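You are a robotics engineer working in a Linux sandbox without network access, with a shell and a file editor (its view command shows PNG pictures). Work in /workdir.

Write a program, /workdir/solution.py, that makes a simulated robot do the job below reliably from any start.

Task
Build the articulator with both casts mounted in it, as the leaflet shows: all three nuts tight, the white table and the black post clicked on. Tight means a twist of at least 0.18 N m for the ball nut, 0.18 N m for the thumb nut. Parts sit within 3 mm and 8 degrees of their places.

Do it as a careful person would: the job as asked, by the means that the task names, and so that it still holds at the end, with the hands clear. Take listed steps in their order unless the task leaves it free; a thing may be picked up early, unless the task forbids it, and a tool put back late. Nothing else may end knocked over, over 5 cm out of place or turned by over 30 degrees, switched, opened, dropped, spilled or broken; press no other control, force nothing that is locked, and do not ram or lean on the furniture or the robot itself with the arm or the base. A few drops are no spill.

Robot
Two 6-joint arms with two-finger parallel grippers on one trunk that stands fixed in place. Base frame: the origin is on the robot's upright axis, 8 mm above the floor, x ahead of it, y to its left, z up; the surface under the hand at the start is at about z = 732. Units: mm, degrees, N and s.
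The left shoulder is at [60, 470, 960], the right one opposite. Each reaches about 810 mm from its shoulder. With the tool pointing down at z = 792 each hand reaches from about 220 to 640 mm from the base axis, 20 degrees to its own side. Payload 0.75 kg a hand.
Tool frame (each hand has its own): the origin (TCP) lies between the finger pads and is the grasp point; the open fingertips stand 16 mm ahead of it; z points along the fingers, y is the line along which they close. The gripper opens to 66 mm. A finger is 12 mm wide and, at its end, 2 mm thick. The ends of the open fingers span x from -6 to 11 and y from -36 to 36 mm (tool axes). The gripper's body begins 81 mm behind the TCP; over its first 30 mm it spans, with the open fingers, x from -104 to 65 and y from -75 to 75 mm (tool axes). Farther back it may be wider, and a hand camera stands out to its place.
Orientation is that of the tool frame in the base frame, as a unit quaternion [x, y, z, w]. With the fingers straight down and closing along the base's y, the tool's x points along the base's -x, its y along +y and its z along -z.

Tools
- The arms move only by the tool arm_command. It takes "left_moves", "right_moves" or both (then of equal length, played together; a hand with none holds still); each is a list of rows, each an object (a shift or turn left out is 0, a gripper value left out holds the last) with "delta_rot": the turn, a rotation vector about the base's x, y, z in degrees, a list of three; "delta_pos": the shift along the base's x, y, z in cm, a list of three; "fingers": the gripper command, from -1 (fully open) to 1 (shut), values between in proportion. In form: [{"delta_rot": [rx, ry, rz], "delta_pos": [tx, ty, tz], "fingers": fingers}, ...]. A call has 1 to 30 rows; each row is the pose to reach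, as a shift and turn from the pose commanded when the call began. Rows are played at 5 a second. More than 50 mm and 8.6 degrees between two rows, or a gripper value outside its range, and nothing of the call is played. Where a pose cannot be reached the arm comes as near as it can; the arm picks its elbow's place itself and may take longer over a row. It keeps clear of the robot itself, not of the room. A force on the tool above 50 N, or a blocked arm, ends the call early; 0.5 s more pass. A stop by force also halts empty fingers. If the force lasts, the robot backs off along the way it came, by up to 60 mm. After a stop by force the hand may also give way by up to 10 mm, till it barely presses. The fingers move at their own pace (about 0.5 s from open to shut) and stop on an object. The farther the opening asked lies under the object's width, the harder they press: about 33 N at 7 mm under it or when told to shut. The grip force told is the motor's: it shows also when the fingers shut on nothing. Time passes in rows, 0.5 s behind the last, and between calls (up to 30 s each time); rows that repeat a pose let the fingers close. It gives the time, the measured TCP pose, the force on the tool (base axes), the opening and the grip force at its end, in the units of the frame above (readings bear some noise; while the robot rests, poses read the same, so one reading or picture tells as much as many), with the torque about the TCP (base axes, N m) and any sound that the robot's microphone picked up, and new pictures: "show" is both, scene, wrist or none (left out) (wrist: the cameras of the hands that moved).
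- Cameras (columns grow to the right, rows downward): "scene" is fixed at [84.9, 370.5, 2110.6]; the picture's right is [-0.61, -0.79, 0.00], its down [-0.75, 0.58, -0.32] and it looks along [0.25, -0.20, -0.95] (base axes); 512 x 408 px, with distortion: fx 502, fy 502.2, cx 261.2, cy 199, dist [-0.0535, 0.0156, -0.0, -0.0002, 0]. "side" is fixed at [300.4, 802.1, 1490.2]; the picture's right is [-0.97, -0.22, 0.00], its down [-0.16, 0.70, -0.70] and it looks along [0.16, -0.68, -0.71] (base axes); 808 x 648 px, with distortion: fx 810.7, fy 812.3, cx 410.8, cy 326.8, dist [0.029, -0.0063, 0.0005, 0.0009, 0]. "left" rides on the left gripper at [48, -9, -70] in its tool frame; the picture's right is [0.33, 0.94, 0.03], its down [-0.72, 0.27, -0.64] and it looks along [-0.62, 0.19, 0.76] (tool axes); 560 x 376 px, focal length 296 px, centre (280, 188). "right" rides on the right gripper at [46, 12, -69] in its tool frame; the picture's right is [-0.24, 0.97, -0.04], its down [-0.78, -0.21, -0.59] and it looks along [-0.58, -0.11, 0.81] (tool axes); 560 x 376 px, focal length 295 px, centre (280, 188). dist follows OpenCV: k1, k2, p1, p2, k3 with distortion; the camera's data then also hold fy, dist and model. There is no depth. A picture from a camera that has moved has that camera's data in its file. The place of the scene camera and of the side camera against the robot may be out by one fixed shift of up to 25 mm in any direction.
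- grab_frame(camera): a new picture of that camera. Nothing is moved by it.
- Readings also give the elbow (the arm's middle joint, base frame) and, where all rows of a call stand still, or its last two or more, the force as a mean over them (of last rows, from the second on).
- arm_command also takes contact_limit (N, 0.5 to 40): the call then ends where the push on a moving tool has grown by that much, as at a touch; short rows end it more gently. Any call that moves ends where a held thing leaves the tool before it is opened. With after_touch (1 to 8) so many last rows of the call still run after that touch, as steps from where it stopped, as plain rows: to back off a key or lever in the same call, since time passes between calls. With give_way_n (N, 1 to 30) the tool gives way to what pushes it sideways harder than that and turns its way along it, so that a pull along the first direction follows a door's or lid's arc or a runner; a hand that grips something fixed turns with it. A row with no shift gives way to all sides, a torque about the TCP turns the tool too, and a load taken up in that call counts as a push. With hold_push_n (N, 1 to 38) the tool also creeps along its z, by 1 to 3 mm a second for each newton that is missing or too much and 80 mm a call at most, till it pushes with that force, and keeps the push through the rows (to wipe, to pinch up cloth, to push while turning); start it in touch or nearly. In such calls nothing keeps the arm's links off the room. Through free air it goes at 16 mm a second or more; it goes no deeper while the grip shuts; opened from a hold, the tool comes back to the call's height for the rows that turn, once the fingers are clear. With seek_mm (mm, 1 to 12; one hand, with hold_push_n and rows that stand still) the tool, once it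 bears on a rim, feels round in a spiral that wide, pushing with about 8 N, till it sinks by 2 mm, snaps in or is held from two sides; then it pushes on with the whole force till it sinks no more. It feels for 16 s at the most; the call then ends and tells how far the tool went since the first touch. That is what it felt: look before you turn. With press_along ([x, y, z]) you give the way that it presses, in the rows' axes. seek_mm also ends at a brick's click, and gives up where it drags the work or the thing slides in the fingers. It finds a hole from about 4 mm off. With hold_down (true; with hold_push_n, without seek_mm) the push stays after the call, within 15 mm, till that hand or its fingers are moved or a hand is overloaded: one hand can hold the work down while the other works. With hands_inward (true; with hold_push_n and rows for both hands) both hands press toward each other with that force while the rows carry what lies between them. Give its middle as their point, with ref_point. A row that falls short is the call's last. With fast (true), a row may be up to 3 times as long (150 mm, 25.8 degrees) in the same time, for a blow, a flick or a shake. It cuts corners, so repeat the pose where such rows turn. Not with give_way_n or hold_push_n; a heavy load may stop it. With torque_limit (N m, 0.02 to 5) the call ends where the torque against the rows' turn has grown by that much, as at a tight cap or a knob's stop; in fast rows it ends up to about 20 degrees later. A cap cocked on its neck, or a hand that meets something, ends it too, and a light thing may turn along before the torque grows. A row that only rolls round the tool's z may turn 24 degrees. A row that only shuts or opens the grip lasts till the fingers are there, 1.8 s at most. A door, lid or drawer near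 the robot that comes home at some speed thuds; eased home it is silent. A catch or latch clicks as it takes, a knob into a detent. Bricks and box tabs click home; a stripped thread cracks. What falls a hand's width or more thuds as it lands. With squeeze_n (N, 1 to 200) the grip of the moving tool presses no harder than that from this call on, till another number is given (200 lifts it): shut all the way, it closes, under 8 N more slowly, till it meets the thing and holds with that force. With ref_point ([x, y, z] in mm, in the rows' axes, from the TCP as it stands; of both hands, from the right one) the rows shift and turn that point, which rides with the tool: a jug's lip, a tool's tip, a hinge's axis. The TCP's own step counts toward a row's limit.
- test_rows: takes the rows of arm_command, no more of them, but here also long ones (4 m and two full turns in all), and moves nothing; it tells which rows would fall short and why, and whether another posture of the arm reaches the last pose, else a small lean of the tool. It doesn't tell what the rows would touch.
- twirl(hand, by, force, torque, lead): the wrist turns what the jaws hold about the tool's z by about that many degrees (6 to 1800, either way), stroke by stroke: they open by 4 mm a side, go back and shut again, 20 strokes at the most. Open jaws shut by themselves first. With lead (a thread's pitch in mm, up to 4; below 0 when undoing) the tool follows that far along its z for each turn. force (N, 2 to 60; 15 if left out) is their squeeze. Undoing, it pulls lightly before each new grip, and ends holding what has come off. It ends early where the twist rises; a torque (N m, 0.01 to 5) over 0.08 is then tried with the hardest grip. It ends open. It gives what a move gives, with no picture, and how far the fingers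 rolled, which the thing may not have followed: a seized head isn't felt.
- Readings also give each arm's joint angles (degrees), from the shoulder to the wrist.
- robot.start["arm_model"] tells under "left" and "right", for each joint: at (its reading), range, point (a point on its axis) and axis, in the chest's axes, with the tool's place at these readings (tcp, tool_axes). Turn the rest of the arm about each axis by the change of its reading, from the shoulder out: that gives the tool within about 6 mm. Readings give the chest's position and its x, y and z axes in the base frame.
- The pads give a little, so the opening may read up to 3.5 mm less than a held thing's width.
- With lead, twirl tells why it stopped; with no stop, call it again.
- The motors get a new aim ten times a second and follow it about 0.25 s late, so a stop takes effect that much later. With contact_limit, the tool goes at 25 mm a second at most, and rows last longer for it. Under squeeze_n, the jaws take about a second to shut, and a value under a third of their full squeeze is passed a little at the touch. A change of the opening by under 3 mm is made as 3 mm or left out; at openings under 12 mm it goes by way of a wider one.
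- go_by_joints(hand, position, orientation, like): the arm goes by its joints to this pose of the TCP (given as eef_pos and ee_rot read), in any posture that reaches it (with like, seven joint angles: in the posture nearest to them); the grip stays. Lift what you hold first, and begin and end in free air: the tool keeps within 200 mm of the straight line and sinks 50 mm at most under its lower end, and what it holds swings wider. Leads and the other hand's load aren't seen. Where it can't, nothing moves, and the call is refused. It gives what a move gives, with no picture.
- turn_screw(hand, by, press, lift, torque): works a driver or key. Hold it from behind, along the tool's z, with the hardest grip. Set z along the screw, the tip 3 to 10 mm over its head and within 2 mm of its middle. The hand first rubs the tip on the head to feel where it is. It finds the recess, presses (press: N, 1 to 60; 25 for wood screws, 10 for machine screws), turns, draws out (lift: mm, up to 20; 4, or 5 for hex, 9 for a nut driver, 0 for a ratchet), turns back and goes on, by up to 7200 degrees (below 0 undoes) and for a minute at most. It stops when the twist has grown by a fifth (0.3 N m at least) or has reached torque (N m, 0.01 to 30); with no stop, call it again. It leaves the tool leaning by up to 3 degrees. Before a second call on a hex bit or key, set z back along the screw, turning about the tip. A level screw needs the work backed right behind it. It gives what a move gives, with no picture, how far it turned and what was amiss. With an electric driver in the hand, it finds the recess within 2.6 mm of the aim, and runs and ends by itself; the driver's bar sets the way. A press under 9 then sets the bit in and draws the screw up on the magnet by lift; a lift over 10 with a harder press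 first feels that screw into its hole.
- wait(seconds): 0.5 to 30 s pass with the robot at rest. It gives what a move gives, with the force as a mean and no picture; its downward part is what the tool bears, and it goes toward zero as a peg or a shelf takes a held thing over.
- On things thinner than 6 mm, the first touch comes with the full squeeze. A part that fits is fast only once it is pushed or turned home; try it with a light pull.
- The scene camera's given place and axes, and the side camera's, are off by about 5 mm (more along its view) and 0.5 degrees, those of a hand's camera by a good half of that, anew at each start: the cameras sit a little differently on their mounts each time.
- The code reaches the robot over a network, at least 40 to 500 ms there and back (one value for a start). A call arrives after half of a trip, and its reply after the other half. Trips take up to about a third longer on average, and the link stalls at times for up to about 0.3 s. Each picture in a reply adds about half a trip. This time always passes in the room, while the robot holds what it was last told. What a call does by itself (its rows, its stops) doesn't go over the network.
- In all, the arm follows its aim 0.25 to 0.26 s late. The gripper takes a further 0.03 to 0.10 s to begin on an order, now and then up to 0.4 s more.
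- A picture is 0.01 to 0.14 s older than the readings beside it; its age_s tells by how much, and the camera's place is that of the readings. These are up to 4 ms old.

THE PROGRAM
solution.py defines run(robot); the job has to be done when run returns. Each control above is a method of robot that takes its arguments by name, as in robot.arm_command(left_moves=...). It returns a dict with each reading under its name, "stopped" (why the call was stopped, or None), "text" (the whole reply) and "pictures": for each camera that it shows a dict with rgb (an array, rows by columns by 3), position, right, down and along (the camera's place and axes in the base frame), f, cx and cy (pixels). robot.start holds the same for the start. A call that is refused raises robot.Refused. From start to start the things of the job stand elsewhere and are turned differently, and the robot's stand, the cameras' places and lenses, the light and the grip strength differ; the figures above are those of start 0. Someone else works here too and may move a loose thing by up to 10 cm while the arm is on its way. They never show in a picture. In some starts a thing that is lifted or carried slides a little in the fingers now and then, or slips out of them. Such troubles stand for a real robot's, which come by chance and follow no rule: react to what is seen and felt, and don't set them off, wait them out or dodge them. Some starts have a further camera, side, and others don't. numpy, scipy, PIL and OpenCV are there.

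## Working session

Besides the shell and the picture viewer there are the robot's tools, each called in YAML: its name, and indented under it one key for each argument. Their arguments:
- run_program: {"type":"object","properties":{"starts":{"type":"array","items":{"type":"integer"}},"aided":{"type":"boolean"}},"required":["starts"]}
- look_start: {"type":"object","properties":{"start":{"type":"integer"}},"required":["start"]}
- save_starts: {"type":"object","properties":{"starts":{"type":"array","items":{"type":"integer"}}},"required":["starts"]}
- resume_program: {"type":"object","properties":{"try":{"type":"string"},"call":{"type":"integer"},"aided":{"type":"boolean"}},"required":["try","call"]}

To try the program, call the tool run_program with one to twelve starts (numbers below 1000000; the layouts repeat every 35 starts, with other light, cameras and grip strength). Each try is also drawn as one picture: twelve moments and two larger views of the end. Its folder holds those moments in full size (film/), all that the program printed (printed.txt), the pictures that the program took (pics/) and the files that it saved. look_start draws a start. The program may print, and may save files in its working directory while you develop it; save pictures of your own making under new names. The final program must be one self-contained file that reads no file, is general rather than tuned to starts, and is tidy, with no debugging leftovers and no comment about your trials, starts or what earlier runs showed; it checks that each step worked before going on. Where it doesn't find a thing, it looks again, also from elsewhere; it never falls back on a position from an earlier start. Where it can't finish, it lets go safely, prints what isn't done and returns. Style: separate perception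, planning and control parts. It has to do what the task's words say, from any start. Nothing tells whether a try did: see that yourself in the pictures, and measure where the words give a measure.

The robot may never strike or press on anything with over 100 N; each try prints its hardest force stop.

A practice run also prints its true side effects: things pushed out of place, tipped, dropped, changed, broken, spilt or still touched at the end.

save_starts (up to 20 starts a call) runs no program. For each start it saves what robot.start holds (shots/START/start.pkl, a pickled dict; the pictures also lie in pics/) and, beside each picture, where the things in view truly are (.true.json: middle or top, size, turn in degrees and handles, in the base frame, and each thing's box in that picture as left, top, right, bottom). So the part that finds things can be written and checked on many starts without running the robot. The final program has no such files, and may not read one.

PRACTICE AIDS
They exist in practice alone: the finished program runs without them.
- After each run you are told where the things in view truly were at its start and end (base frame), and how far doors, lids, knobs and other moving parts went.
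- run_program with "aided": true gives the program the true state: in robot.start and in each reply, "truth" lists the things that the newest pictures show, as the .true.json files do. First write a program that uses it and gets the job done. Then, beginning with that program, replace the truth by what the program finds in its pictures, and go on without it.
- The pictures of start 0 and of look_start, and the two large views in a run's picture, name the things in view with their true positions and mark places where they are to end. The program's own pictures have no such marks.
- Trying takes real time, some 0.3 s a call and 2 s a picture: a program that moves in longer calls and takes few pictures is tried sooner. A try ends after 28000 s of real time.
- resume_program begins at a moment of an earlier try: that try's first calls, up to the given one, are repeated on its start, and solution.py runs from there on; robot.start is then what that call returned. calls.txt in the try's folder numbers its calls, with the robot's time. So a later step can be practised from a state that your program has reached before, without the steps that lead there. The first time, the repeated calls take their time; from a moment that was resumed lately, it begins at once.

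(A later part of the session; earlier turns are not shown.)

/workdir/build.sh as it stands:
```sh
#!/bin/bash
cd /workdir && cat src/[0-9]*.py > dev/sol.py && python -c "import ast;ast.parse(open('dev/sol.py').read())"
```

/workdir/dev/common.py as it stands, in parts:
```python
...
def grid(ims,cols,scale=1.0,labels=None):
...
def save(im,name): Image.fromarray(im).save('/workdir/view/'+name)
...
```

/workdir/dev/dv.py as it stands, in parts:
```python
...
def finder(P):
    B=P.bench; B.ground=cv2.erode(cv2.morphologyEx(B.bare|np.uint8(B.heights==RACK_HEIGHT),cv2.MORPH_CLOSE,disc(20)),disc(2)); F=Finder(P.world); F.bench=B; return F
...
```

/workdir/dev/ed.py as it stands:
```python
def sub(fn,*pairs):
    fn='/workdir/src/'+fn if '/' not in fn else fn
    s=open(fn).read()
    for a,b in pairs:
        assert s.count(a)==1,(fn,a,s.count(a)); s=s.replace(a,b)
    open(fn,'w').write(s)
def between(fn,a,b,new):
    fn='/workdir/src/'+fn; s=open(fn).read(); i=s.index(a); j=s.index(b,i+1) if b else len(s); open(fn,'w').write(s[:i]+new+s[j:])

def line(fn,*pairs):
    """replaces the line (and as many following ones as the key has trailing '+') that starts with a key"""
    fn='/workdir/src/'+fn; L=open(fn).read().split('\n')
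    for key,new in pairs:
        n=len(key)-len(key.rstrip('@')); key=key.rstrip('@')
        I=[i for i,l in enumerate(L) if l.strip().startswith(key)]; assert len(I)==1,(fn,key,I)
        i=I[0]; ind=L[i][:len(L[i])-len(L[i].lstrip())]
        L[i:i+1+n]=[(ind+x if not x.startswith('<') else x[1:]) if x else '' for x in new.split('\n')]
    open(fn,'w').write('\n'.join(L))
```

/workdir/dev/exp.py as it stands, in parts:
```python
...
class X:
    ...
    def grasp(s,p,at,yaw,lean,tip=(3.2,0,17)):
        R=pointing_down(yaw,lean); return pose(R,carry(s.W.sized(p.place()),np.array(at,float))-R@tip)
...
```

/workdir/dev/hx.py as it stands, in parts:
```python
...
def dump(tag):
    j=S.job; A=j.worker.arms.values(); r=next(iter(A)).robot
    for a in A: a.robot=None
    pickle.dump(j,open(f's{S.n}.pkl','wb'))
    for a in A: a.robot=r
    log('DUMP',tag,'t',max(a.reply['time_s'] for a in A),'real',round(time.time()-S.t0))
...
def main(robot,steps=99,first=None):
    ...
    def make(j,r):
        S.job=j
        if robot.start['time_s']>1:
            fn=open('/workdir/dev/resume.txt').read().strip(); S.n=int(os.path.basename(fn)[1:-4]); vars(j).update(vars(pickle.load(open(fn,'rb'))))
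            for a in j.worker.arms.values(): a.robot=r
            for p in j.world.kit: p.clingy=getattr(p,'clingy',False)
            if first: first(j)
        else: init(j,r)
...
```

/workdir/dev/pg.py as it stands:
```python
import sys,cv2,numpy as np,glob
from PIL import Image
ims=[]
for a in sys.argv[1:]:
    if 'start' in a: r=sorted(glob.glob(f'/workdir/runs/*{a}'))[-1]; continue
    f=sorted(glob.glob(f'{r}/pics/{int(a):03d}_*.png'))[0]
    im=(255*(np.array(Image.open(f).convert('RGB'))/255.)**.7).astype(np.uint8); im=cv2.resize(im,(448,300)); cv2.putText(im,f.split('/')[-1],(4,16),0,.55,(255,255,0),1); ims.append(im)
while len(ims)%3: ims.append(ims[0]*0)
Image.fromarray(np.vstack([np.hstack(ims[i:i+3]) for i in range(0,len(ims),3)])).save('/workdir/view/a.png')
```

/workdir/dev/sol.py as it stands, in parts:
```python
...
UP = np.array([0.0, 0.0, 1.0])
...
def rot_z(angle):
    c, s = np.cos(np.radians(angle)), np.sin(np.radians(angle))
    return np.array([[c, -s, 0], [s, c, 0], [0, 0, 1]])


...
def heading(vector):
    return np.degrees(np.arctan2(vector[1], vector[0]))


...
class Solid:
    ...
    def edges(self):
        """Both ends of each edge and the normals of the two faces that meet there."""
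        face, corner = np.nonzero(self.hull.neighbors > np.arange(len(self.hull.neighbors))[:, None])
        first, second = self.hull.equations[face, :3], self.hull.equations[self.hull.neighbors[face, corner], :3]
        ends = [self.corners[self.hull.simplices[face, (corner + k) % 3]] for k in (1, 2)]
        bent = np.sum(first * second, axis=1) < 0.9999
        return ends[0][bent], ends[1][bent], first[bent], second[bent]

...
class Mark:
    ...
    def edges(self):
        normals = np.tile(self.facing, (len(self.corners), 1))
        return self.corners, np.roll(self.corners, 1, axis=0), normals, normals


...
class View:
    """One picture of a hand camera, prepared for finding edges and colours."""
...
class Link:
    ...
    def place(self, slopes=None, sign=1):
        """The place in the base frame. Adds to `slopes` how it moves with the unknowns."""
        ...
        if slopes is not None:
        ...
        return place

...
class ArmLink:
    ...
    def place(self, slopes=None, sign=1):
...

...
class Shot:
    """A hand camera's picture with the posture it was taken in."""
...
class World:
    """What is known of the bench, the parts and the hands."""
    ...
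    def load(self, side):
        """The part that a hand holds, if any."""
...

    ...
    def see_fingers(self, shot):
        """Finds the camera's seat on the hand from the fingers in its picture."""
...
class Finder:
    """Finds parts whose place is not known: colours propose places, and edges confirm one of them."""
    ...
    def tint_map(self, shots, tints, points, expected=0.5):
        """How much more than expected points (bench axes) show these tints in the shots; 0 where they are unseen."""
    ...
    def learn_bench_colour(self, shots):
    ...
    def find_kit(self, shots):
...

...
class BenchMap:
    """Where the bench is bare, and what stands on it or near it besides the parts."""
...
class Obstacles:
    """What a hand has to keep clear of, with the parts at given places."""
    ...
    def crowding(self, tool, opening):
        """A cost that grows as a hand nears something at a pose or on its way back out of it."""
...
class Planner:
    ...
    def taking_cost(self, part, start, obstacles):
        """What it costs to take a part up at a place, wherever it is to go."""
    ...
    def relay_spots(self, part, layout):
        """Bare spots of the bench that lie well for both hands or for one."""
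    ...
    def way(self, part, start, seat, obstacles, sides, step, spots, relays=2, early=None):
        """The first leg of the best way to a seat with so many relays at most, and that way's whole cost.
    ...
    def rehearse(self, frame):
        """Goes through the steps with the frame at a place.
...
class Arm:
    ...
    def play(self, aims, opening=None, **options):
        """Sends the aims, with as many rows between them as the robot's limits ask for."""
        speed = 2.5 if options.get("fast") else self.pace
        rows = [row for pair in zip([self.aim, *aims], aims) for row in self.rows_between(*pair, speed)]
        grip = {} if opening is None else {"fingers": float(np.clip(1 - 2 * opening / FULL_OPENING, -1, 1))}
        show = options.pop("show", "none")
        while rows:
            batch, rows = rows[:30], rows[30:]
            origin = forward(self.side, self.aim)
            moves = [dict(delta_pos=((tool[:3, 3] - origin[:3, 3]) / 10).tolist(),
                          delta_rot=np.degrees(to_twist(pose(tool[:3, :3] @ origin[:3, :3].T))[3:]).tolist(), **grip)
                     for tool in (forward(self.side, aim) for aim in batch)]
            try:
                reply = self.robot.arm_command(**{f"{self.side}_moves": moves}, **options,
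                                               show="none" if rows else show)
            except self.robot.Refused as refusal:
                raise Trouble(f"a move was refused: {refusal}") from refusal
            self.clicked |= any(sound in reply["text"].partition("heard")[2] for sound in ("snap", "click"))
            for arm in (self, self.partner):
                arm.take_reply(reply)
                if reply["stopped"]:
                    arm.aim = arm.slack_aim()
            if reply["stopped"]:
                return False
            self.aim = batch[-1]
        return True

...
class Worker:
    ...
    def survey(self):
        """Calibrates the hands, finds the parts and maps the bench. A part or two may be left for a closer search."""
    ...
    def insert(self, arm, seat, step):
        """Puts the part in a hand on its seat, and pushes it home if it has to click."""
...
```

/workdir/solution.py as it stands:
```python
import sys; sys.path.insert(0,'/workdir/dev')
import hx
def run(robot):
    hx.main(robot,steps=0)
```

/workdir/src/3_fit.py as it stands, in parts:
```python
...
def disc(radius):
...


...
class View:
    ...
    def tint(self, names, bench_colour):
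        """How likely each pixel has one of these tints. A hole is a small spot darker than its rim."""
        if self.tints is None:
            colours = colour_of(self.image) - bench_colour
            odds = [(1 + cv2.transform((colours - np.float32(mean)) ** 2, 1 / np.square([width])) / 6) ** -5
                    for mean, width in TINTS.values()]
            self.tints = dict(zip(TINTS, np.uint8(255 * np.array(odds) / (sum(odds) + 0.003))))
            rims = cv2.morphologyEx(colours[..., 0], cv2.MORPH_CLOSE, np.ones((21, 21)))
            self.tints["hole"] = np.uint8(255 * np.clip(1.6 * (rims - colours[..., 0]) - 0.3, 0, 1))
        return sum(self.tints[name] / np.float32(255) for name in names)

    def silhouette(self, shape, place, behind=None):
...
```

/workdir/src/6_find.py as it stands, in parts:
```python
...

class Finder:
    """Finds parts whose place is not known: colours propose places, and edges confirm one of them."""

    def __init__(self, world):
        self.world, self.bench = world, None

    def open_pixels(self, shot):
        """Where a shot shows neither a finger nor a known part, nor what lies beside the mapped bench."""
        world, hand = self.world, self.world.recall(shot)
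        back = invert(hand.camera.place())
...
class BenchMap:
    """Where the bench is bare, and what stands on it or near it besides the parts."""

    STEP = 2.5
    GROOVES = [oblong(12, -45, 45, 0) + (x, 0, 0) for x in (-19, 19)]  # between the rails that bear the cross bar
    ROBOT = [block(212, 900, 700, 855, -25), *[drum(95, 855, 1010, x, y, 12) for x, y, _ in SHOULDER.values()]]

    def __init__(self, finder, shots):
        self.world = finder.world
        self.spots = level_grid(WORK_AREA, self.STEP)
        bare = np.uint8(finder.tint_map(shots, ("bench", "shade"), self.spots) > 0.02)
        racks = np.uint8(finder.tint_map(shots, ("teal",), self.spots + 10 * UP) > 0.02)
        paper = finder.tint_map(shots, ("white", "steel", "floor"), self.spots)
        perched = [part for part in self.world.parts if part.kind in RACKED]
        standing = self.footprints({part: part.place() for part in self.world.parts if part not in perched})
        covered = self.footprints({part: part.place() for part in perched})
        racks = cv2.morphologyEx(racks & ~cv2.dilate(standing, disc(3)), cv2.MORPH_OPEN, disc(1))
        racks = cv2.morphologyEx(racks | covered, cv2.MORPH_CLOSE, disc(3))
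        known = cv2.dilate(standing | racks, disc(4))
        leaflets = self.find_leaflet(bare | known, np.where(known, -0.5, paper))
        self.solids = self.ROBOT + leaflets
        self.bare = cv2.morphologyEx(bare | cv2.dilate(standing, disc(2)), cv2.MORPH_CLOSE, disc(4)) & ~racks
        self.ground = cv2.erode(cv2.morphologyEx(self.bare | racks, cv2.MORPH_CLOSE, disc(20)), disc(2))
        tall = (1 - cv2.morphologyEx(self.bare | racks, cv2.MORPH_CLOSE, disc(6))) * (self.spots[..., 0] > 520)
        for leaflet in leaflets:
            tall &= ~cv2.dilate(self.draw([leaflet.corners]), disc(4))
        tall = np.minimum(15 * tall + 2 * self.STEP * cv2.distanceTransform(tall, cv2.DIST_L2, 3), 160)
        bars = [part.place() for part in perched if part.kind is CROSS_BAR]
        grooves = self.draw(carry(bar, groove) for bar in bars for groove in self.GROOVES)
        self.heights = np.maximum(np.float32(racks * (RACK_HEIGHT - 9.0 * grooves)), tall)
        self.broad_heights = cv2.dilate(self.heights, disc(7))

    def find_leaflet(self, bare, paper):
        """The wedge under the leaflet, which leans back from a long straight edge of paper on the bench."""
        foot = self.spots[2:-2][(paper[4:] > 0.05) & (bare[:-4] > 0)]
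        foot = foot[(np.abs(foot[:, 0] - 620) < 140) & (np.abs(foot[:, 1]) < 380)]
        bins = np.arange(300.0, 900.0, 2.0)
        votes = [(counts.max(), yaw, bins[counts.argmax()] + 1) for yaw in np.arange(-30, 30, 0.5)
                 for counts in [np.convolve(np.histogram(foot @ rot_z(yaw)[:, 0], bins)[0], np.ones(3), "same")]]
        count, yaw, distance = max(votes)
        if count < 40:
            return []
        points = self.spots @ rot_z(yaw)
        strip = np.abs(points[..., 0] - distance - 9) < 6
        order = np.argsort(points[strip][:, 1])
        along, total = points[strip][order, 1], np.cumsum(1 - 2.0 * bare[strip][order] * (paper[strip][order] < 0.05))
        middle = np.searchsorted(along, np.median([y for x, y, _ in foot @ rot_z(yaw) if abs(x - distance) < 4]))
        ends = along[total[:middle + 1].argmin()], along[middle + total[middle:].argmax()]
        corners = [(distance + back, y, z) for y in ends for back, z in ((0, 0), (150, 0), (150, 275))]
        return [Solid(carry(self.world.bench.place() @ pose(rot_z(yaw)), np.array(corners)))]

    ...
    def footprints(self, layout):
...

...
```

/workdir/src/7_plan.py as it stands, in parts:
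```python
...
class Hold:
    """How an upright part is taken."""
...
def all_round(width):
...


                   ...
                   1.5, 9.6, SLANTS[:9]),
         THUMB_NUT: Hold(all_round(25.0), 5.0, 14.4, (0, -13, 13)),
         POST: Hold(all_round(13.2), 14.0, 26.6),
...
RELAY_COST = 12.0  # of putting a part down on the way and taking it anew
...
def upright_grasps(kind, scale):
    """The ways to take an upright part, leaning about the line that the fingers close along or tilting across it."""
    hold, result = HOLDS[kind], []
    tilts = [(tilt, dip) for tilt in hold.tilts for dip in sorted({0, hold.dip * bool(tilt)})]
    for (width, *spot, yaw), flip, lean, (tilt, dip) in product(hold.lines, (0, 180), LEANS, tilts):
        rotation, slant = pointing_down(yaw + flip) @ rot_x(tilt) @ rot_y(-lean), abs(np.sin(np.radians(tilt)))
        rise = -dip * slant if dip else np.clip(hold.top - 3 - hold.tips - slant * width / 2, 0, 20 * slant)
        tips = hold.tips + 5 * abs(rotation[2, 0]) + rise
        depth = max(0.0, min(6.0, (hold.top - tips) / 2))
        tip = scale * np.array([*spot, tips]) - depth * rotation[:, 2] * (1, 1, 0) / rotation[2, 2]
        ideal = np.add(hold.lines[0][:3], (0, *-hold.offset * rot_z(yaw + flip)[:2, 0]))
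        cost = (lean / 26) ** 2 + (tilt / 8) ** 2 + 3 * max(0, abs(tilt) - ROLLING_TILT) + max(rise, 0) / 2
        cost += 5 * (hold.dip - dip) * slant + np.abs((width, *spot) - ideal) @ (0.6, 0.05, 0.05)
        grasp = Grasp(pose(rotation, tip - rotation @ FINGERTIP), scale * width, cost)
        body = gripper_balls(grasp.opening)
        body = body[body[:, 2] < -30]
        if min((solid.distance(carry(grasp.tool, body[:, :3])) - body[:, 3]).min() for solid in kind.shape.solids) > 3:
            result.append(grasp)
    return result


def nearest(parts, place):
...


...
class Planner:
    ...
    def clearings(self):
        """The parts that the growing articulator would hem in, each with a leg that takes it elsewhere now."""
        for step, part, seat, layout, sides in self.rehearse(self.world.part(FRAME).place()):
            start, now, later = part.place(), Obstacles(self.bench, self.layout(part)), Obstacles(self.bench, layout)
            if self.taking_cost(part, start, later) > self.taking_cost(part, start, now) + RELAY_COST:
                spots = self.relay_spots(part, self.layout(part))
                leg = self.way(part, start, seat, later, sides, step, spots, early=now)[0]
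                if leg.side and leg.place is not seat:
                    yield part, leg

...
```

run_program:
  starts: [231,207]
  aided: true

```text
start 231: the program ran to its end; ended at 204 s after 52 calls; force stops 0; side effects: none; picture: runs/064_start231/film.png
truly, at the start (base frame, mm): articulator frame middle [439.0, -8.0, 781.0], turned 174.0 degrees; column middle [439.0, 351.0, 764.0], turned 107.0 degrees; column middle [328.0, -32.0, 764.0], turned -35.0 degrees; cross bar middle [663.0, 150.0, 751.0], turned 76.0 degrees; black mounting plate middle [457.0, -418.0, 739.0], turned -35.0 degrees; yellow mounted cast middle [499.0, -241.0, 750.0], turned 18.0 degrees; wax bite middle [372.0, -298.0, 752.0], turned 170.0 degrees; blue mounted cast middle [557.0, -143.0, 753.0], turned -148.0 degrees; red mounting plate middle [628.0, -293.0, 745.0], turned -27.0 degrees; upper arm middle [546.0, 175.0, 756.0], turned 170.0 degrees; incisal pin middle [415.0, 109.0, 796.0], turned -95.0 degrees; ball nut middle [358.0, 320.0, 744.0], turned 169.0 degrees; ball nut middle [635.0, 313.0, 744.0], turned 99.0 degrees; pin table middle [491.0, 321.0, 738.0], turned -17.0 degrees; thumb nut middle [412.0, 271.0, 748.0], turned -116.0 degrees; prop post middle [618.0, -66.0, 738.0], turned 22.0 degrees
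truly, at the end (base frame, mm): articulator frame middle [317.0, -137.0, 780.0], turned 165.0 degrees; column middle [439.0, 351.0, 764.0], turned 107.0 degrees; column middle [328.0, -32.0, 764.0], turned -35.0 degrees; cross bar middle [663.0, 150.0, 751.0], turned 76.0 degrees; black mounting plate middle [457.0, -418.0, 739.0], turned -35.0 degrees; yellow mounted cast middle [499.0, -241.0, 750.0], turned 18.0 degrees; wax bite middle [372.0, -298.0, 752.0], turned 170.0 degrees; blue mounted cast middle [557.0, -143.0, 753.0], turned -148.0 degrees; red mounting plate middle [628.0, -293.0, 745.0], turned -27.0 degrees; upper arm middle [546.0, 175.0, 756.0], turned 170.0 degrees; incisal pin middle [415.0, 109.0, 796.0], turned -95.0 degrees; ball nut middle [358.0, 320.0, 744.0], turned 169.0 degrees; ball nut middle [635.0, 313.0, 744.0], turned 99.0 degrees; pin table middle [491.0, 321.0, 738.0], turned -17.0 degrees; thumb nut middle [412.0, 271.0, 748.0], turned -116.0 degrees; prop post middle [618.0, -66.0, 738.0], turned 22.0 degrees

start 207: the program ran to its end; ended at 219 s after 53 calls; force stops 0; side effects: none; picture: runs/064_start207/film.png
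truly, at the start (base frame, mm): articulator frame middle [331.0, -8.0, 786.0], turned -178.0 degrees; column middle [335.0, 254.0, 779.0], turned 132.0 degrees; column middle [297.0, -207.0, 769.0], turned 77.0 degrees; cross bar middle [553.0, 214.0, 756.0], turned -41.0 degrees; black mounting plate middle [298.0, -127.0, 744.0], turned -47.0 degrees; yellow mounted cast middle [517.0, -256.0, 754.0], turned -160.0 degrees; wax bite middle [403.0, -271.0, 757.0], turned -51.0 degrees; blue mounted cast middle [276.0, -374.0, 757.0], turned -6.0 degrees; red mounting plate middle [451.0, -167.0, 750.0], turned 62.0 degrees; upper arm middle [446.0, 171.0, 761.0], turned 80.0 degrees; incisal pin middle [321.0, 133.0, 801.0], turned -96.0 degrees; ball nut middle [244.0, 148.0, 749.0], turned -154.0 degrees; ball nut middle [442.0, -12.0, 749.0], turned 0.0 degrees; pin table middle [510.0, 355.0, 743.0], turned -160.0 degrees; thumb nut middle [231.0, -30.0, 743.0], turned -10.0 degrees; prop post middle [381.0, 336.0, 743.0], turned 147.0 degrees
truly, at the end (base frame, mm): articulator frame middle [311.0, 6.0, 786.0], turned 14.0 degrees; column middle [335.0, 254.0, 779.0], turned 132.0 degrees; column middle [297.0, -207.0, 769.0], turned 77.0 degrees; cross bar middle [553.0, 214.0, 756.0], turned -41.0 degrees; black mounting plate middle [298.0, -127.0, 744.0], turned -47.0 degrees; yellow mounted cast middle [517.0, -256.0, 754.0], turned -160.0 degrees; wax bite middle [403.0, -271.0, 757.0], turned -51.0 degrees; blue mounted cast middle [276.0, -374.0, 757.0], turned -6.0 degrees; red mounting plate middle [451.0, -167.0, 750.0], turned 62.0 degrees; upper arm middle [446.0, 171.0, 761.0], turned 80.0 degrees; incisal pin middle [321.0, 133.0, 801.0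], turned -96.0 degrees; ball nut middle [244.0, 148.0, 749.0], turned -154.0 degrees; ball nut middle [442.0, -12.0, 749.0], turned 0.0 degrees; pin table middle [510.0, 355.0, 743.0], turned -160.0 degrees; thumb nut middle [231.0, -30.0, 743.0], turned -10.0 degrees; prop post middle [381.0, 336.0, 743.0], turned 147.0 degrees
```

```bash
cd /workdir && cp dev/sol.py solution.py; cat dev/cb.py | head -20; grep DUMP runs/064_start207/log.txt; cat > dev/q1.py <<'E'
from tf import *
for fn in sorted(glob.glob('/workdir/runs/064_start207/s[0-9]*.pkl')):
    J=pickle.load(open(fn,'rb')); W=J.world; P=J.worker.planner
    print(fn, J.frame.place()[:3,3], heading(J.frame.place()[:3,0]))
    for step, part, seat, layout, sides in P.rehearse(J.frame.place()):
        start, now, later = part.place(), Obstacles(P.bench, P.layout(part)), Obstacles(P.bench, layout)
        a,b=P.taking_cost(part,start,now),P.taking_cost(part,start,later)
        leg,c=P.way(part,start,seat,later,sides,step,P.relay_spots(part,layout))
        t=start@leg.grasp.tool if leg.side else np.eye(4)
        print('  ',part.kind.name,start[:3,3],round(a,1),round(b,1),'way',round(c,1),leg.side,leg.place is seat,f'lean {np.degrees(np.arctan2(-t[2,0],-t[2,2])):.0f} tilt {np.degrees(np.arcsin(t[2,1])):.0f}',round(later.crowding(t,leg.grasp.opening),1) if leg.side else '')
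E
cd dev && OPENBLAS_NUM_THREADS=1 python q1.py
```

```text
import hx,pickle,re,sys
from hx import *
for d in sorted(glob.glob('../runs/059_*')+glob.glob('../runs/050_*')):
    n=[l.split()[0] for l in open(d+'/log.txt') if 'DUMP == cross' in l][0]
    j=pickle.load(open(f'{d}/s{n}.pkl','rb')); P=j.worker.planner; W=j.world; p=W.part(CROSS_BAR); seat=j.seat(STEPS[2])
    t=time.time(); leg,c=P.next_leg(p,seat,step=STEPS[2]); print(d[8:],n,leg.side,tool(p.place()@leg.grasp.tool),round(leg.cost),round(c),carry(leg.grasp.tool,FINGERTIP),leg.place is seat,W.hands[leg.side].joints_for(p.place()@leg.grasp.tool)[1:3],round(time.time()-t))
  28 DUMP == prepare t 122.4 real 141
  53 DUMP == column t 218.6 real 242
  53 DUMP stop t 218.6 real 242
/workdir/runs/064_start207/s28.pkl [332.1  -8.5 737.1] -177.06665330894458
   column [ 299.8 -206.1  737. ] 0.0 0.0 way 0.2 right True lean 0 tilt 0 0.0
   column [332.4 254.9 745.5] 0.0 0.0 way 0.4 left True lean -8 tilt 0 0.0
   cross bar [551.7 218.3 752.7] 0.0 0.0 way 0.7 left True lean 15 tilt 0 0.0
   ball nut [443.1 -10.2 737. ] 1.0 1.5 way inf None False lean -180 tilt 0 
   ball nut [243.6 148.2 737. ] 8.9 8.9 way 25.9 left False lean -15 tilt -13 4.9
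   black plate [ 300.4 -125.8  737. ] 0.9 1.2 way 1.6 right True lean 8 tilt 0 0.9
   white table [507.2 359.  737.1] 0.4 0.4 way 1.4 left True lean 0 tilt 0 0.4
   yellow cast [ 520.1 -253.   737.1] 0.0 0.0 way 7.5 right True lean 0 tilt -10 0.0
   wax bite [ 405.8 -269.4  752. ] 1.3 1.3 way 2.8 right True lean 0 tilt 0 1.3
   blue cast [ 280.2 -372.9  737.1] 0.1 0.1 way 0.3 right True lean -8 tilt 0 0.0
   red plate [ 454.2 -165.   737. ] 0.4 0.4 way 0.9 right True lean 0 tilt 0 0.4
   upper arm [445.4 173.  751.4] 1.6 1.6 way 2.1 left True lean -8 tilt -0 1.5
   thumb nut [231.8 -30.  737. ] 2.3 181.7 way 194.5 right False lean 15 tilt -13 176.9
   black post [391.6 330.2 744.5] 0.5 0.5 way inf None False lean -180 tilt 0 
   incisal pin [320.1 134.1 745.7] 0.0 0.0 way 0.1 left True lean 0 tilt -0 0.0
/workdir/runs/064_start207/s53.pkl [310.9   9.5 737. ] 14.759388646784663
   column [332.3 254.8 745. ] 0.0 0.0 way 0.2 left True lean 0 tilt 0 0.0
   column [ 299.8 -206.   736.6] 0.0 0.0 way 0.9 right True lean 15 tilt 0 0.0
   cross bar [551.3 218.2 751.9] 0.0 0.0 way 0.0 left True lean -0 tilt 0 0.0
   ball nut [243.4 148.1 736.6] 8.8 8.8 way 23.6 left False lean -15 tilt -13 4.9
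   ball nut [442.8 -10.1 736.6] 0.5 0.5 way 15.9 left False lean 15 tilt 0 0.4
   black plate [ 300.3 -125.8  736.6] 0.6 0.4 way 0.8 right True lean 0 tilt 0 0.4
   white table [506.9 358.6 736.6] 0.4 0.4 way 0.7 left True lean 0 tilt 0 0.4
   yellow cast [ 520.  -252.8  736.6] 0.0 0.0 way 7.5 right True lean 0 tilt -10 0.0
   wax bite [ 405.7 -269.2  751.5] 1.3 1.3 way 2.8 right True lean 0 tilt 0 1.3
   blue cast [ 280.2 -372.9  736.6] 0.1 0.1 way 0.3 right True lean -8 tilt 0 0.0
   red plate [ 454.  -164.8  736.6] 0.4 0.4 way 0.8 right True lean 0 tilt 0 0.4
   upper arm [445.2 173.  750.7] 1.9 1.9 way 2.4 left True lean -8 tilt -0 1.8
   thumb nut [231.7 -30.  736.6] 1.8 9.5 way 22.2 right False lean 45 tilt 13 1.9
   black post [391.2 330.2 743.6] 0.5 0.5 way 26.8 left False lean 46 tilt -10 3.5
   incisal pin [320.  134.  745.2] 0.0 0.0 way 1.7 left True lean -15 tilt 0 0.0
```

```bash
cd /workdir && cat > dev/bm.py <<'E'
from tf import *
ims=[];lab=[];seen={}
for r in sorted(glob.glob('/workdir/runs/0[56]*_start*'))[::-1]:
    f=sorted(glob.glob(r+'/s[0-9]*.pkl'),key=lambda s:int(s.split('/s')[-1][:-4]))
    n=int(r.split('start')[1])
    if not f or n%35 in seen: continue
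    try: J=pickle.load(open(f[0],'rb'))
    except Exception as e: continue
    B=J.worker.planner.bench
    im=np.dstack([B.bare*200,B.ground*120+B.bare*80,np.uint8(B.heights.clip(0,25)*10)])[::-1,::-1]
    seen[n%35]=(n,cv2.resize(im,None,fx=.56,fy=.56,interpolation=cv2.INTER_AREA))
ks=sorted(seen); save(grid([seen[k][1] for k in ks],5,1,[f'{k}:{seen[k][0]}' for k in ks]),'a.png')
E
cd dev && OPENBLAS_NUM_THREADS=1 python bm.py
```

```text
(no output)
```

View /workdir/view/a.png

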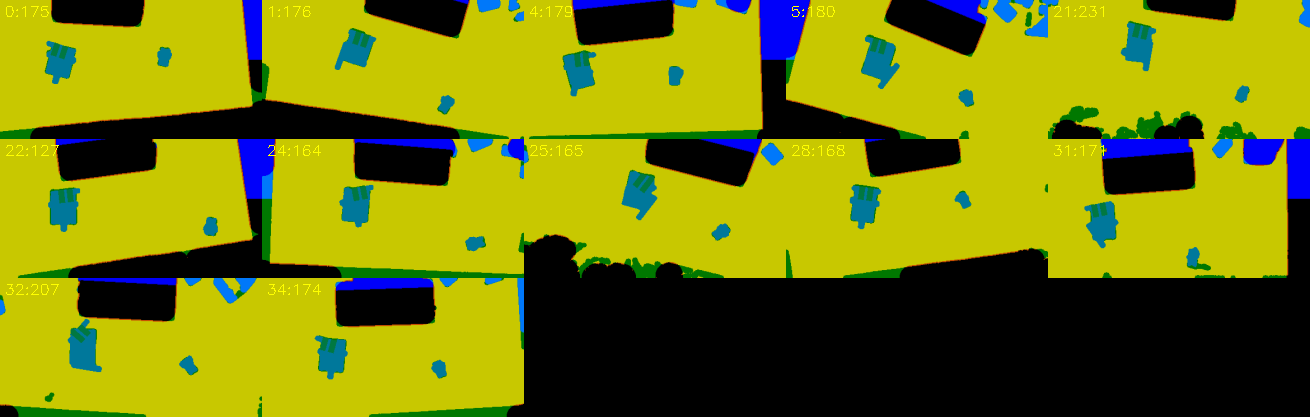

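```bash
cd /workdir && ls runs/*/survey.pkl | sed 's/runs.//;s/.survey.pkl//' | tr '\n' ' '; cat > dev/em.py <<'E'
from tf import *
import os
def maps(r):
    st,L=pickle.load(open(r+'/survey.pkl','rb')); shots=[Shot(h,View(p),q,w,o) for h,p,q,w,o in L[:22]]
    W=World(st); F=Finder(W)
    for s in shots: W.see_fingers(s)
    F.learn_bench_colour(shots); F.find_kit(shots)
    B=BenchMap(F,shots)
    for s in shots: s.view.tints['edge']=np.uint8(255*np.linalg.norm(s.view.grain,axis=2))
    E=F.tint_map(shots,('edge',),B.spots,0)
    pickle.dump((W,B,E),open(r+'/edge.pkl','wb'))
if __name__=='__main__':
  for a in sys.argv[1:]:
    r=os.path.dirname(sorted(glob.glob(f'/workdir/runs/*start{a}/survey.pkl'))[-1]); t=time.time(); maps(r); print(a,round(time.time()-t),end='; ',flush=True)
E
cd dev; export OPENBLAS_NUM_THREADS=1; (python em.py 231 207 175 176 & python em.py 165 171 180 164; wait)
cat > es.py <<'E'
from tf import *
ims=[];lab=[]
for f in sorted(glob.glob('/workdir/runs/*/edge.pkl')):
    W,B,E=pickle.load(open(f,'rb')); ims.append(np.dstack([np.uint8((E*400).clip(0,255))]*2+[B.bare*120])[::-1,::-1].copy()); lab.append(f.split('/')[-2])
save(grid(ims,3,1,lab),'a.png')
E
python es.py
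```

```text
024_start12 024_start19 024_start2 024_start20 024_start21 024_start25 024_start28 024_start3 024_start31 024_start5 024_start7 024_start9 025_start0 025_start12 025_start6 026_start35 026_start36 026_start38 026_start43 026_start47 026_start50 026_start52 026_start54 026_start56 026_start66 034_start72 034_start74 034_start75 034_start77 034_start79 034_start80 034_start81 034_start83 034_start84 034_start86 034_start88 034_start90 035_start101 035_start118 035_start46 035_start49 035_start67 035_start85 035_start91 035_start92 036_start12 036_start19 036_start2 036_start20 036_start3 036_start5 036_start7 036_start9 037_start111 037_start128 037_start129 037_start130 037_start131 037_start132 037_start133 037_start134 040_start126 040_start131 040_start132 040_start135 040_start136 040_start137 040_start138 040_start139 041_start126 041_start135 041_start137 041_start138 041_start143 041_start151 041_start155 041_start157 043_start142 043_start144 043_start145 043_start146 043_start147 043_start148 043_start149 043_start150 044_start150 044_start152 044_start153 044_start154 044_start156 044_start158 044_start159 044_start160 049_start162 049_start163 049_start164 049_start165 049_start166 049_start167 049_start168 049_start169 050_start164 050_start168 050_start171 050_start174 050_start175 050_start176 050_start179 050_start180 054_start196 054_start197 055_start197 059_start126 059_start127 059_start161 059_start165 059_start196 059_start91 064_start207 064_start231 231 57; 165 62; 207 65; 171 81; 175 75; 180 71; 176 72; 164 57; 
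```

View /workdir/view/a.png

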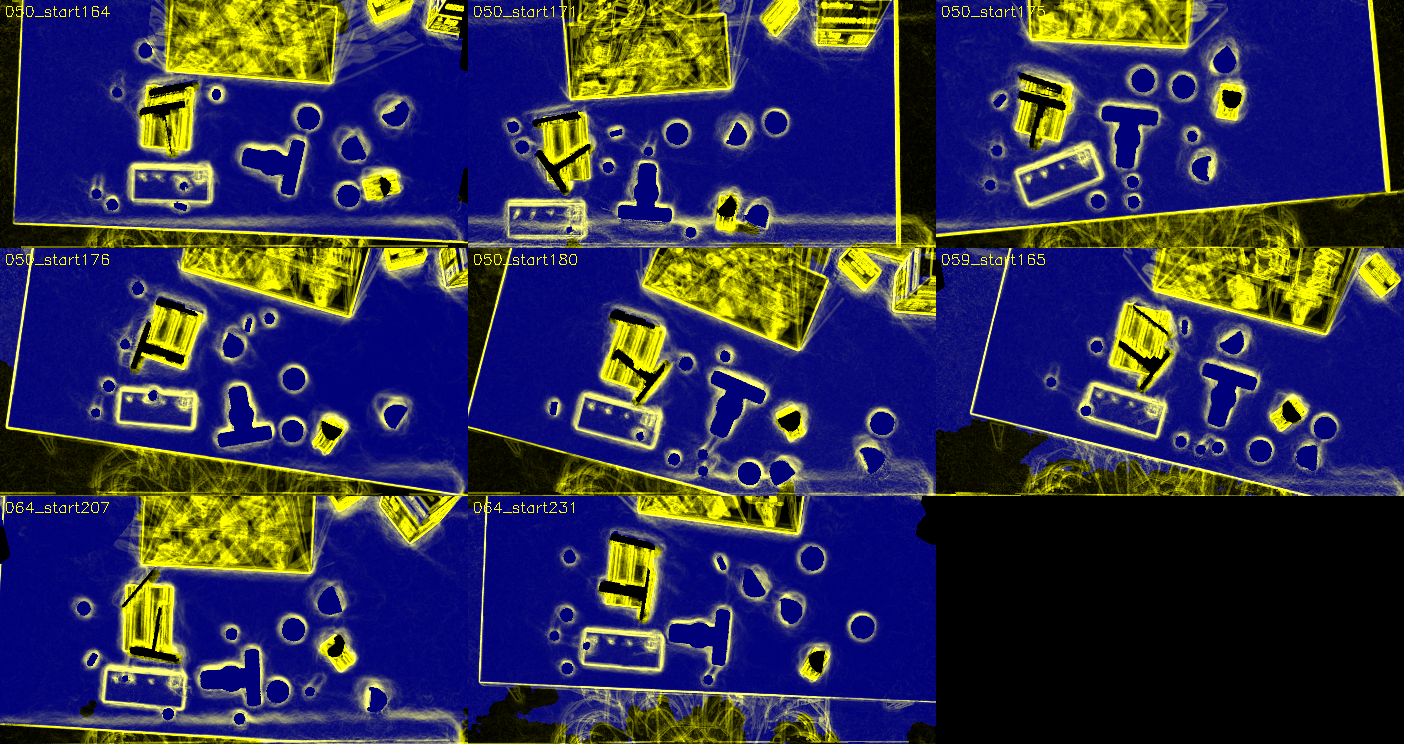

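```bash
cd /workdir && cat > /tmp/e.py <<'E'
import sys; sys.path.insert(0,'/workdir/dev')
from ed import sub
sub('3_fit.py',('''            self.tints["hole"] = np.uint8(255 * np.clip(1.6 * (rims - colours[..., 0]) - 0.3, 0, 1))
''','''            self.tints["hole"] = np.uint8(255 * np.clip(1.6 * (rims - colours[..., 0]) - 0.3, 0, 1))
            self.tints["edge"] = np.uint8(255 * np.linalg.norm(self.grain, axis=2))
'''))
sub('6_find.py',('''class Finder:
''','''def longest_line(points, facing, nearest):
    """The line through most of the points that faces about a yaw: their count, its yaw and its distance.

    `nearest` gives the least distance for a line that faces in a direction."""
    votes = []
    for yaw in facing + np.arange(-30, 30, 0.25):
        direction = rot_z(yaw)[:, 0]
        bins = nearest(direction) + np.arange(0.0, 600.0, 2.0)
        counts = np.convolve(np.histogram(points @ direction, bins)[0], np.ones(3), "same")
        votes.append((counts.max(), yaw, bins[counts.argmax()] + 1))
    return max(votes)


class Finder:
'''),
('''        bins = np.arange(300.0, 900.0, 2.0)
        votes = [(counts.max(), yaw, bins[counts.argmax()] + 1) for yaw in np.arange(-30, 30, 0.5)
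                 for counts in [np.convolve(np.histogram(foot @ rot_z(yaw)[:, 0], bins)[0], np.ones(3), "same")]]
        count, yaw, distance = max(votes)
''','''        count, yaw, distance = longest_line(foot, 0, lambda _: 300.0)
'''),
('''        covered = self.footprints({part: part.place() for part in perched})
''','''        covered = self.footprints({part: part.place() for part in perched})
        bare &= self.within_rims(finder.tint_map(shots, ("edge",), self.spots, 0.0))
'''),
('''    def find_leaflet(self, bare, paper):
''','''    def within_rims(self, edges):
        """The spots inside the bench's rims: long and sharp edges with all the parts on one side of them."""
        ridges = self.spots[cv2.morphologyEx(edges, cv2.MORPH_TOPHAT, disc(3)) > 0.15]
        parts = np.array([part.place()[:3, 3] for part in self.world.parts])
        inside = np.ones(edges.shape, np.uint8)
        for facing in (90, 180, 270):
            count, yaw, distance = longest_line(ridges, facing, lambda direction: (parts @ direction).max())
            if count > self.RIM_CELLS:
                inside &= self.spots @ rot_z(yaw)[:, 0] < distance - self.STEP
        return inside

    def find_leaflet(self, bare, paper):
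'''),
('''    STEP = 2.5
''','''    STEP = 2.5
    RIM_CELLS = 250  # an edge that covers more cells than this is longer than any of the things on the bench
'''))
E
python /tmp/e.py && ./build.sh && cd dev && cat > es.py <<'E'
from tf import *
ims=[];lab=[]
for f in sorted(glob.glob('/workdir/runs/*/edge.pkl')):
    W,B,E=pickle.load(open(f,'rb')); R=cv2.morphologyEx(E, cv2.MORPH_TOPHAT, disc(3)) > 0.15
    parts=np.array([p.place()[:3,3] for p in W.parts]); o=[]
    for facing in (90,180,270):
        c,y,d=longest_line(B.spots[R],facing,lambda v:(parts@v).max()); rest=B.spots[R]; rest=rest[abs(rest@rot_z(y)[:,0]-d)>10]
        c2,y2,d2=longest_line(rest,facing,lambda v:(parts@v).max()); o.append(f'{c:4.0f} {y-facing:6.1f} {d:5.0f} ({c2:3.0f} {d2:5.0f})')
    print(f.split('/')[-2].ljust(13),' | '.join(o))
    I=B.within_rims(E)
    ims.append(np.dstack([np.uint8(R*255),I*100,B.bare*160])[::-1,::-1].copy()); lab.append(f.split('/')[-2])
save(grid(ims[:12],3,1,lab[:12]),'a.png')
E
OPENBLAS_NUM_THREADS=1 python es.py; cp ../view/a.png ../view/b.png; cd ..; ls runs/063_start207/pics | grep png | tail -32 | tr '\n' ' '
```

```text
050_start164   488   -2.2   544 ( 59   393) | 1030   -2.5  -209 (605  -172) |  134  -12.0   337 (112   242)
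050_start171    97   -0.2   469 ( 67   329) |  455    0.0  -178 (274  -198) |  696    0.0   502 (111   117)
050_start175    69  -20.0   583 ( 52   600) | 1111    5.5  -252 (393  -172) |  471    4.5   580 (129   183)
050_start176   437   -8.2   595 ( 68   448) | 1083   -8.5  -255 (473  -175) |  108  -17.5   306 (102   587)
050_start180   403  -14.5   645 ( 66   216) |  599  -14.8  -185 (469  -175) |  161   -8.0   442 (154   589)
059_start165   407  -13.5   556 ( 74   286) |  797  -13.5  -250 (413  -171) |  126   20.2   527 (110   410)
064_start207   101   19.5   188 ( 82   596) |  748   -3.5  -184 (299  -175) |  103   14.5   610 ( 97   483)
064_start231   413   -2.2   552 ( 76   184) |  960   -2.5  -299 (548  -174) |  104   29.8   598 ( 78   170)
570_right.png 572_left.png 573_left.png 578_left.png 579_left.png 580_left.png 588_left.png 592_left.png 595_right.png 596_right.png 606_right.png 608_left.png 610_right.png 611_right.png 620_right.png 622_left.png 625_left.png 626_left.png 627_left.png 629_left.png 630_left.png 632_left.png 633_left.png 634_left.png 636_left.png 637_left.png 638_left.png 641_left.png 642_left.png 644_left.png 645_left.png 646_left.png 
```

View /workdir/view/b.png

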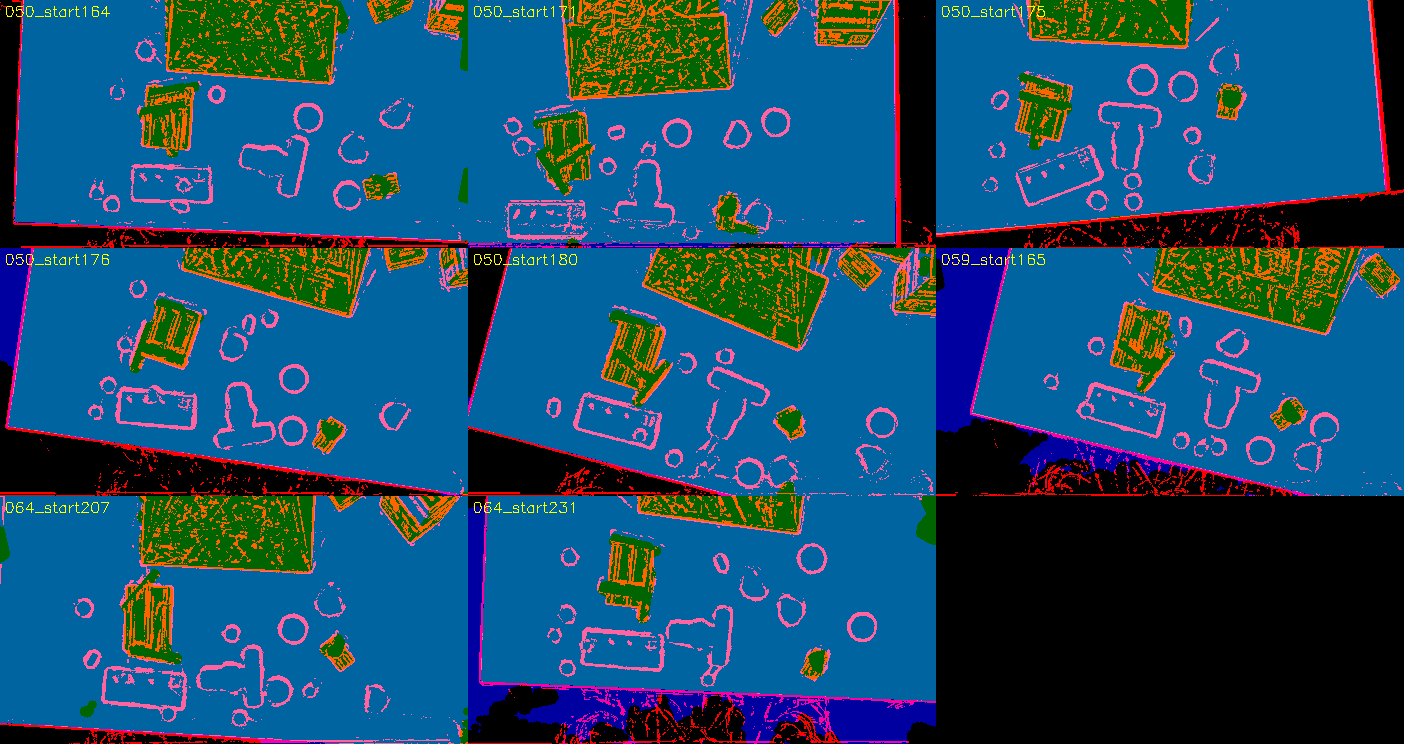

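```bash
cd /workdir && cat > /tmp/e.py <<'E'
import sys; sys.path.insert(0,'/workdir/dev')
from ed import sub
sub('6_find.py',('''disc(3)) > 0.15]
''','''disc(3)) > 0.15]
        ridges = ridges[self.ROBOT[0].distance(ridges + self.world.bench_height * UP) > 0]
'''))
E
python /tmp/e.py && ./build.sh; python dev/pg.py 063_start207 595 596 606 610 611 620; for n in 595 596 606 610 611 620; do python -c "
import json,glob;d=json.load(open(glob.glob('runs/063_start207/pics/${n}_*.json')[0]));print($n,{k:d[k] for k in d if k in('position','along')})"; done; tail -62 runs/063_start207/calls.txt | tr '\n' ';' | sed 's/ arm_command//g'
```

```text
595 {'position': [268.6, -156.2, 820.6], 'along': [-0.1855, 0.9676, -0.1713]}
596 {'position': [254.7, -135.6, 792.7], 'along': [-0.1847, 0.9674, -0.173]}
606 {'position': [274.0, -156.2, 830.7], 'along': [-0.1774, 0.9725, -0.1511]}
610 {'position': [266.0, -159.1, 818.9], 'along': [-0.1877, 0.9669, -0.1732]}
611 {'position': [256.0, -132.5, 793.9], 'along': [-0.1877, 0.9665, -0.1748]}
620 {'position': [271.2, -154.2, 824.4], 'along': [-0.2006, 0.9647, -0.1708]}
530 1293.8 s;531 1294.9 s;532 1296.1 s;533 1297.3 s;534 1299.5 s;535 1300.2 s;536 1302.1 s;537 1303.1 s;538 1304.3 s;539 1306.7 s;540 1313.0 s;541 1318.8 s;542 1320.6 s;543 1322.5 s;544 1323.7 s;545 1324.9 s;546 1326.0 s;547 1327.4 s;548 1328.4 s;549 1329.6 s;550 1330.5 s;551 1331.7 s;552 1333.7 s;553 1339.5 s;554 1344.7 s;555 1351.8 s;556 1357.6 s;557 1359.5 s;558 1361.3 s;559 1362.5 s;560 1363.8 s;561 1365.0 s;562 1366.0 s;563 1367.1 s;564 1368.1 s;565 1369.3 s;566 1371.3 s;567 1376.8 s;568 1381.4 s;569 1388.1 s;570 1391.7 s;571 1396.1 s;572 1400.9 s;573 1407.6 s;574 1408.3 s;575 1412.6 s;576 1422.3 s;577 1425.7 s;578 1429.1 s;579 1436.2 s;580 1442.9 s;581 1446.5 s;582 1450.9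 s;583 1456.1 s;584 1462.8 s;585 1463.8 s;586 1468.0 s;587 1477.6 s;588 1481.0 s;589 1484.2 s;590 1487.4 s;591 1494.1 s;
```

View /workdir/view/a.png

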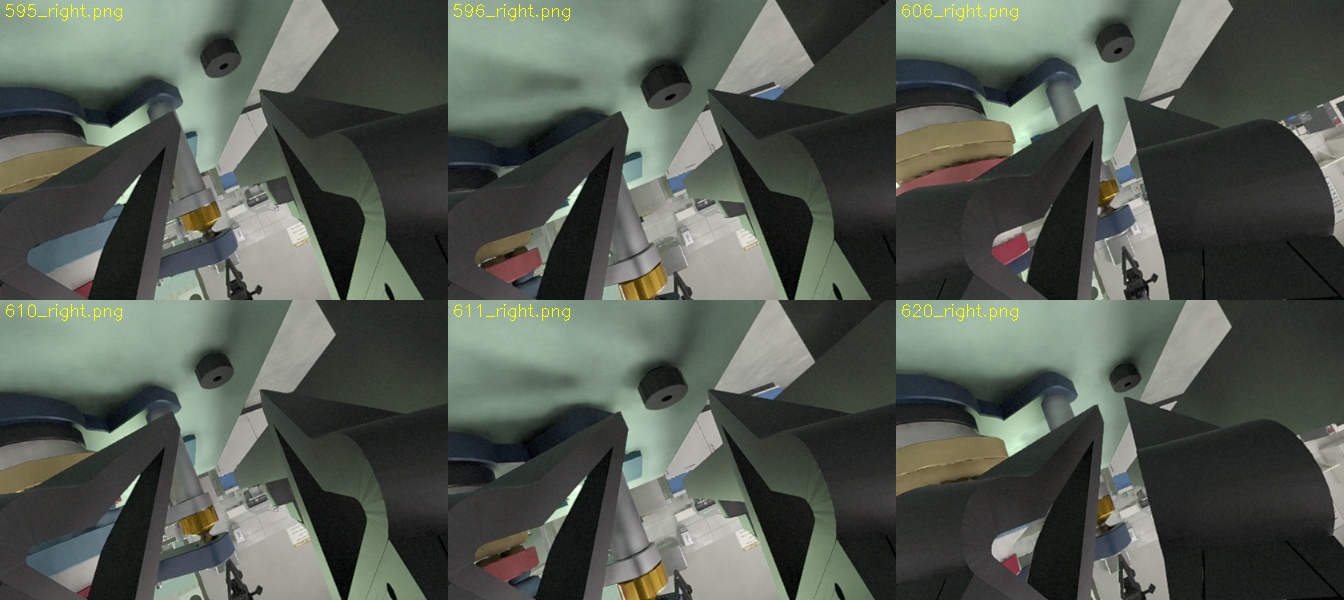

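```bash
cd /workdir && grep -n "\.top\b" src/*.py; cat > /tmp/e.py <<'E'
import sys; sys.path.insert(0,'/workdir/dev')
from ed import sub
sub('7_plan.py',('''        depth = max(0.0, min(6.0, (hold.top - tips) / 2))
        tip = scale * np.array([*spot, tips]) - depth * rotation[:, 2] * (1, 1, 0) / rotation[2, 2]
''','''        beyond = -6.0 * rotation[:, 2] * (1, 1, 0) / rotation[2, 2]  # leaning fingers reach past a round part's axis
        tip = scale * np.array([*spot, tips]) + beyond
'''),
('''            if self.taking_cost(part, start, later) > self.taking_cost(part, start, now) + RELAY_COST:
                spots = self.relay_spots(part, self.layout(part))
''','''            if self.taking_cost(part, start, later) > self.taking_cost(part, start, now) + 4:
                spots = self.relay_spots(part, self.layout(part))
'''),
('Hold(all_round(25.0), 5.0, 14.4, (0, -13, 13))','Hold(all_round(25.0), 5.0, 12.5, (0, -13, 13))'))
E
python /tmp/e.py && ./build.sh; cat dev/tp.py; cat > dev/q2.py <<'E'
from tf import *
for r in sorted(glob.glob('/workdir/runs/0[56]*_start*/log.txt')):
    n=[l.split()[0] for l in open(r) if 'DUMP == column' in l]
    if not n: continue
    try: J=pickle.load(open(r[:-7]+f's{n[0]}.pkl','rb'))
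    except Exception: continue
    t=time.time(); print(r.split('/')[-2],[(p.kind.name,p.place()[:2,3].round(),leg.place[:2,3].round(),round(leg.cost)) for p,leg in J.worker.planner.clearings()],round(time.time()-t),flush=True)
E
cd dev; OPENBLAS_NUM_THREADS=1 python q2.py
```

```text
src/7_plan.py:135:        rise = -dip * slant if dip else np.clip(hold.top - 3 - hold.tips - slant * width / 2, 0, 20 * slant)
src/7_plan.py:137:        depth = max(0.0, min(6.0, (hold.top - tips) / 2))
from tf import *
def desc(leg,p):
    T=p.place()@leg.grasp.tool; tl=np.degrees(np.arcsin(T[2,1])); ln=np.degrees(np.arctan2(-T[2,0],-T[2,2]))
    return f"{leg.side[0]}{ln:.0f}"+(f"t{tl:.0f}" if abs(tl)>1 else '')+(f"({leg.cost:.0f})" if leg.cost>6 else '')
for i in map(int,sys.argv[1:]):
    W,B=fake(i); P=Planner(W,B); F=W.part(FRAME); t=time.time(); site=P.site(); t1=time.time()-t; o=[]; im=mapim(W,B)
    def bring(p,seat,sides=SHOULDER,step=None):
        s=[]
        for k in range(4):
            leg,c=P.next_leg(p,seat,sides,step)
            if not leg.side: s.append('FAIL'); break
            s.append(desc(leg,p)+(f'd{np.linalg.norm(P.drag(leg.side,p.place())[:3,3]):.0f}/{np.linalg.norm(P.drag(leg.side,p.place(),p.place()@leg.grasp.tool)[:3,3]):.0f}' if p is F else '')); p.local=invert(W.bench.place())@leg.place@leg.twin
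            if leg.place is seat: break
        p.local=invert(W.bench.place())@seat; o.append(p.kind.name.split()[-1][:3].replace('cas',p.kind.name[:3]).replace('pla',p.kind.name[:3])+':'+'>'.join(s).replace('-0','0'))
    if site is not None: bring(F,site)
    for p,leg in P.clearings(): o.append('CLEAR '+p.kind.name+':'+desc(leg,p)); p.local=invert(W.bench.place())@leg.place@leg.twin
    for st in STEPS:
        p=nearest([p for p in W.parts if p.kind is st.kind and p.parent is W.bench],P.seat(st,F.place()))
        bring(p,P.seat(st,F.place()),P.screwing_sides(st,F.place(),P.layout()) if st.fastening=='screw' else SHOULDER,st); W.belief.hand_over(p,F)
    print(i,f'{t1:.0f}s {time.time()-t-t1:.0f}s',F.place()[:2,3].round(),round(heading(F.place()[:3,0])),*o,flush=True); np.save(f'/tmp/im{i}',im)
050_start164 [] 2
050_start168 [] 1
050_start171 [('thumb nut', array([209.,  12.]), array([418., 165.]), 5)] 4
050_start174 [] 1
050_start175 [] 2
050_start176 [] 1
050_start179 [] 0
050_start180 [] 2
054_start196 [] 0
058_start197 [] 0
059_start126 [] 0
059_start127 [] 0
059_start161 [] 0
059_start165 [] 1
059_start196 [] 0
059_start91 [] 0
064_start207 [('thumb nut', array([232., -30.]), array([530., 448.]), 2)] 4
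064_start231 [] 0
```

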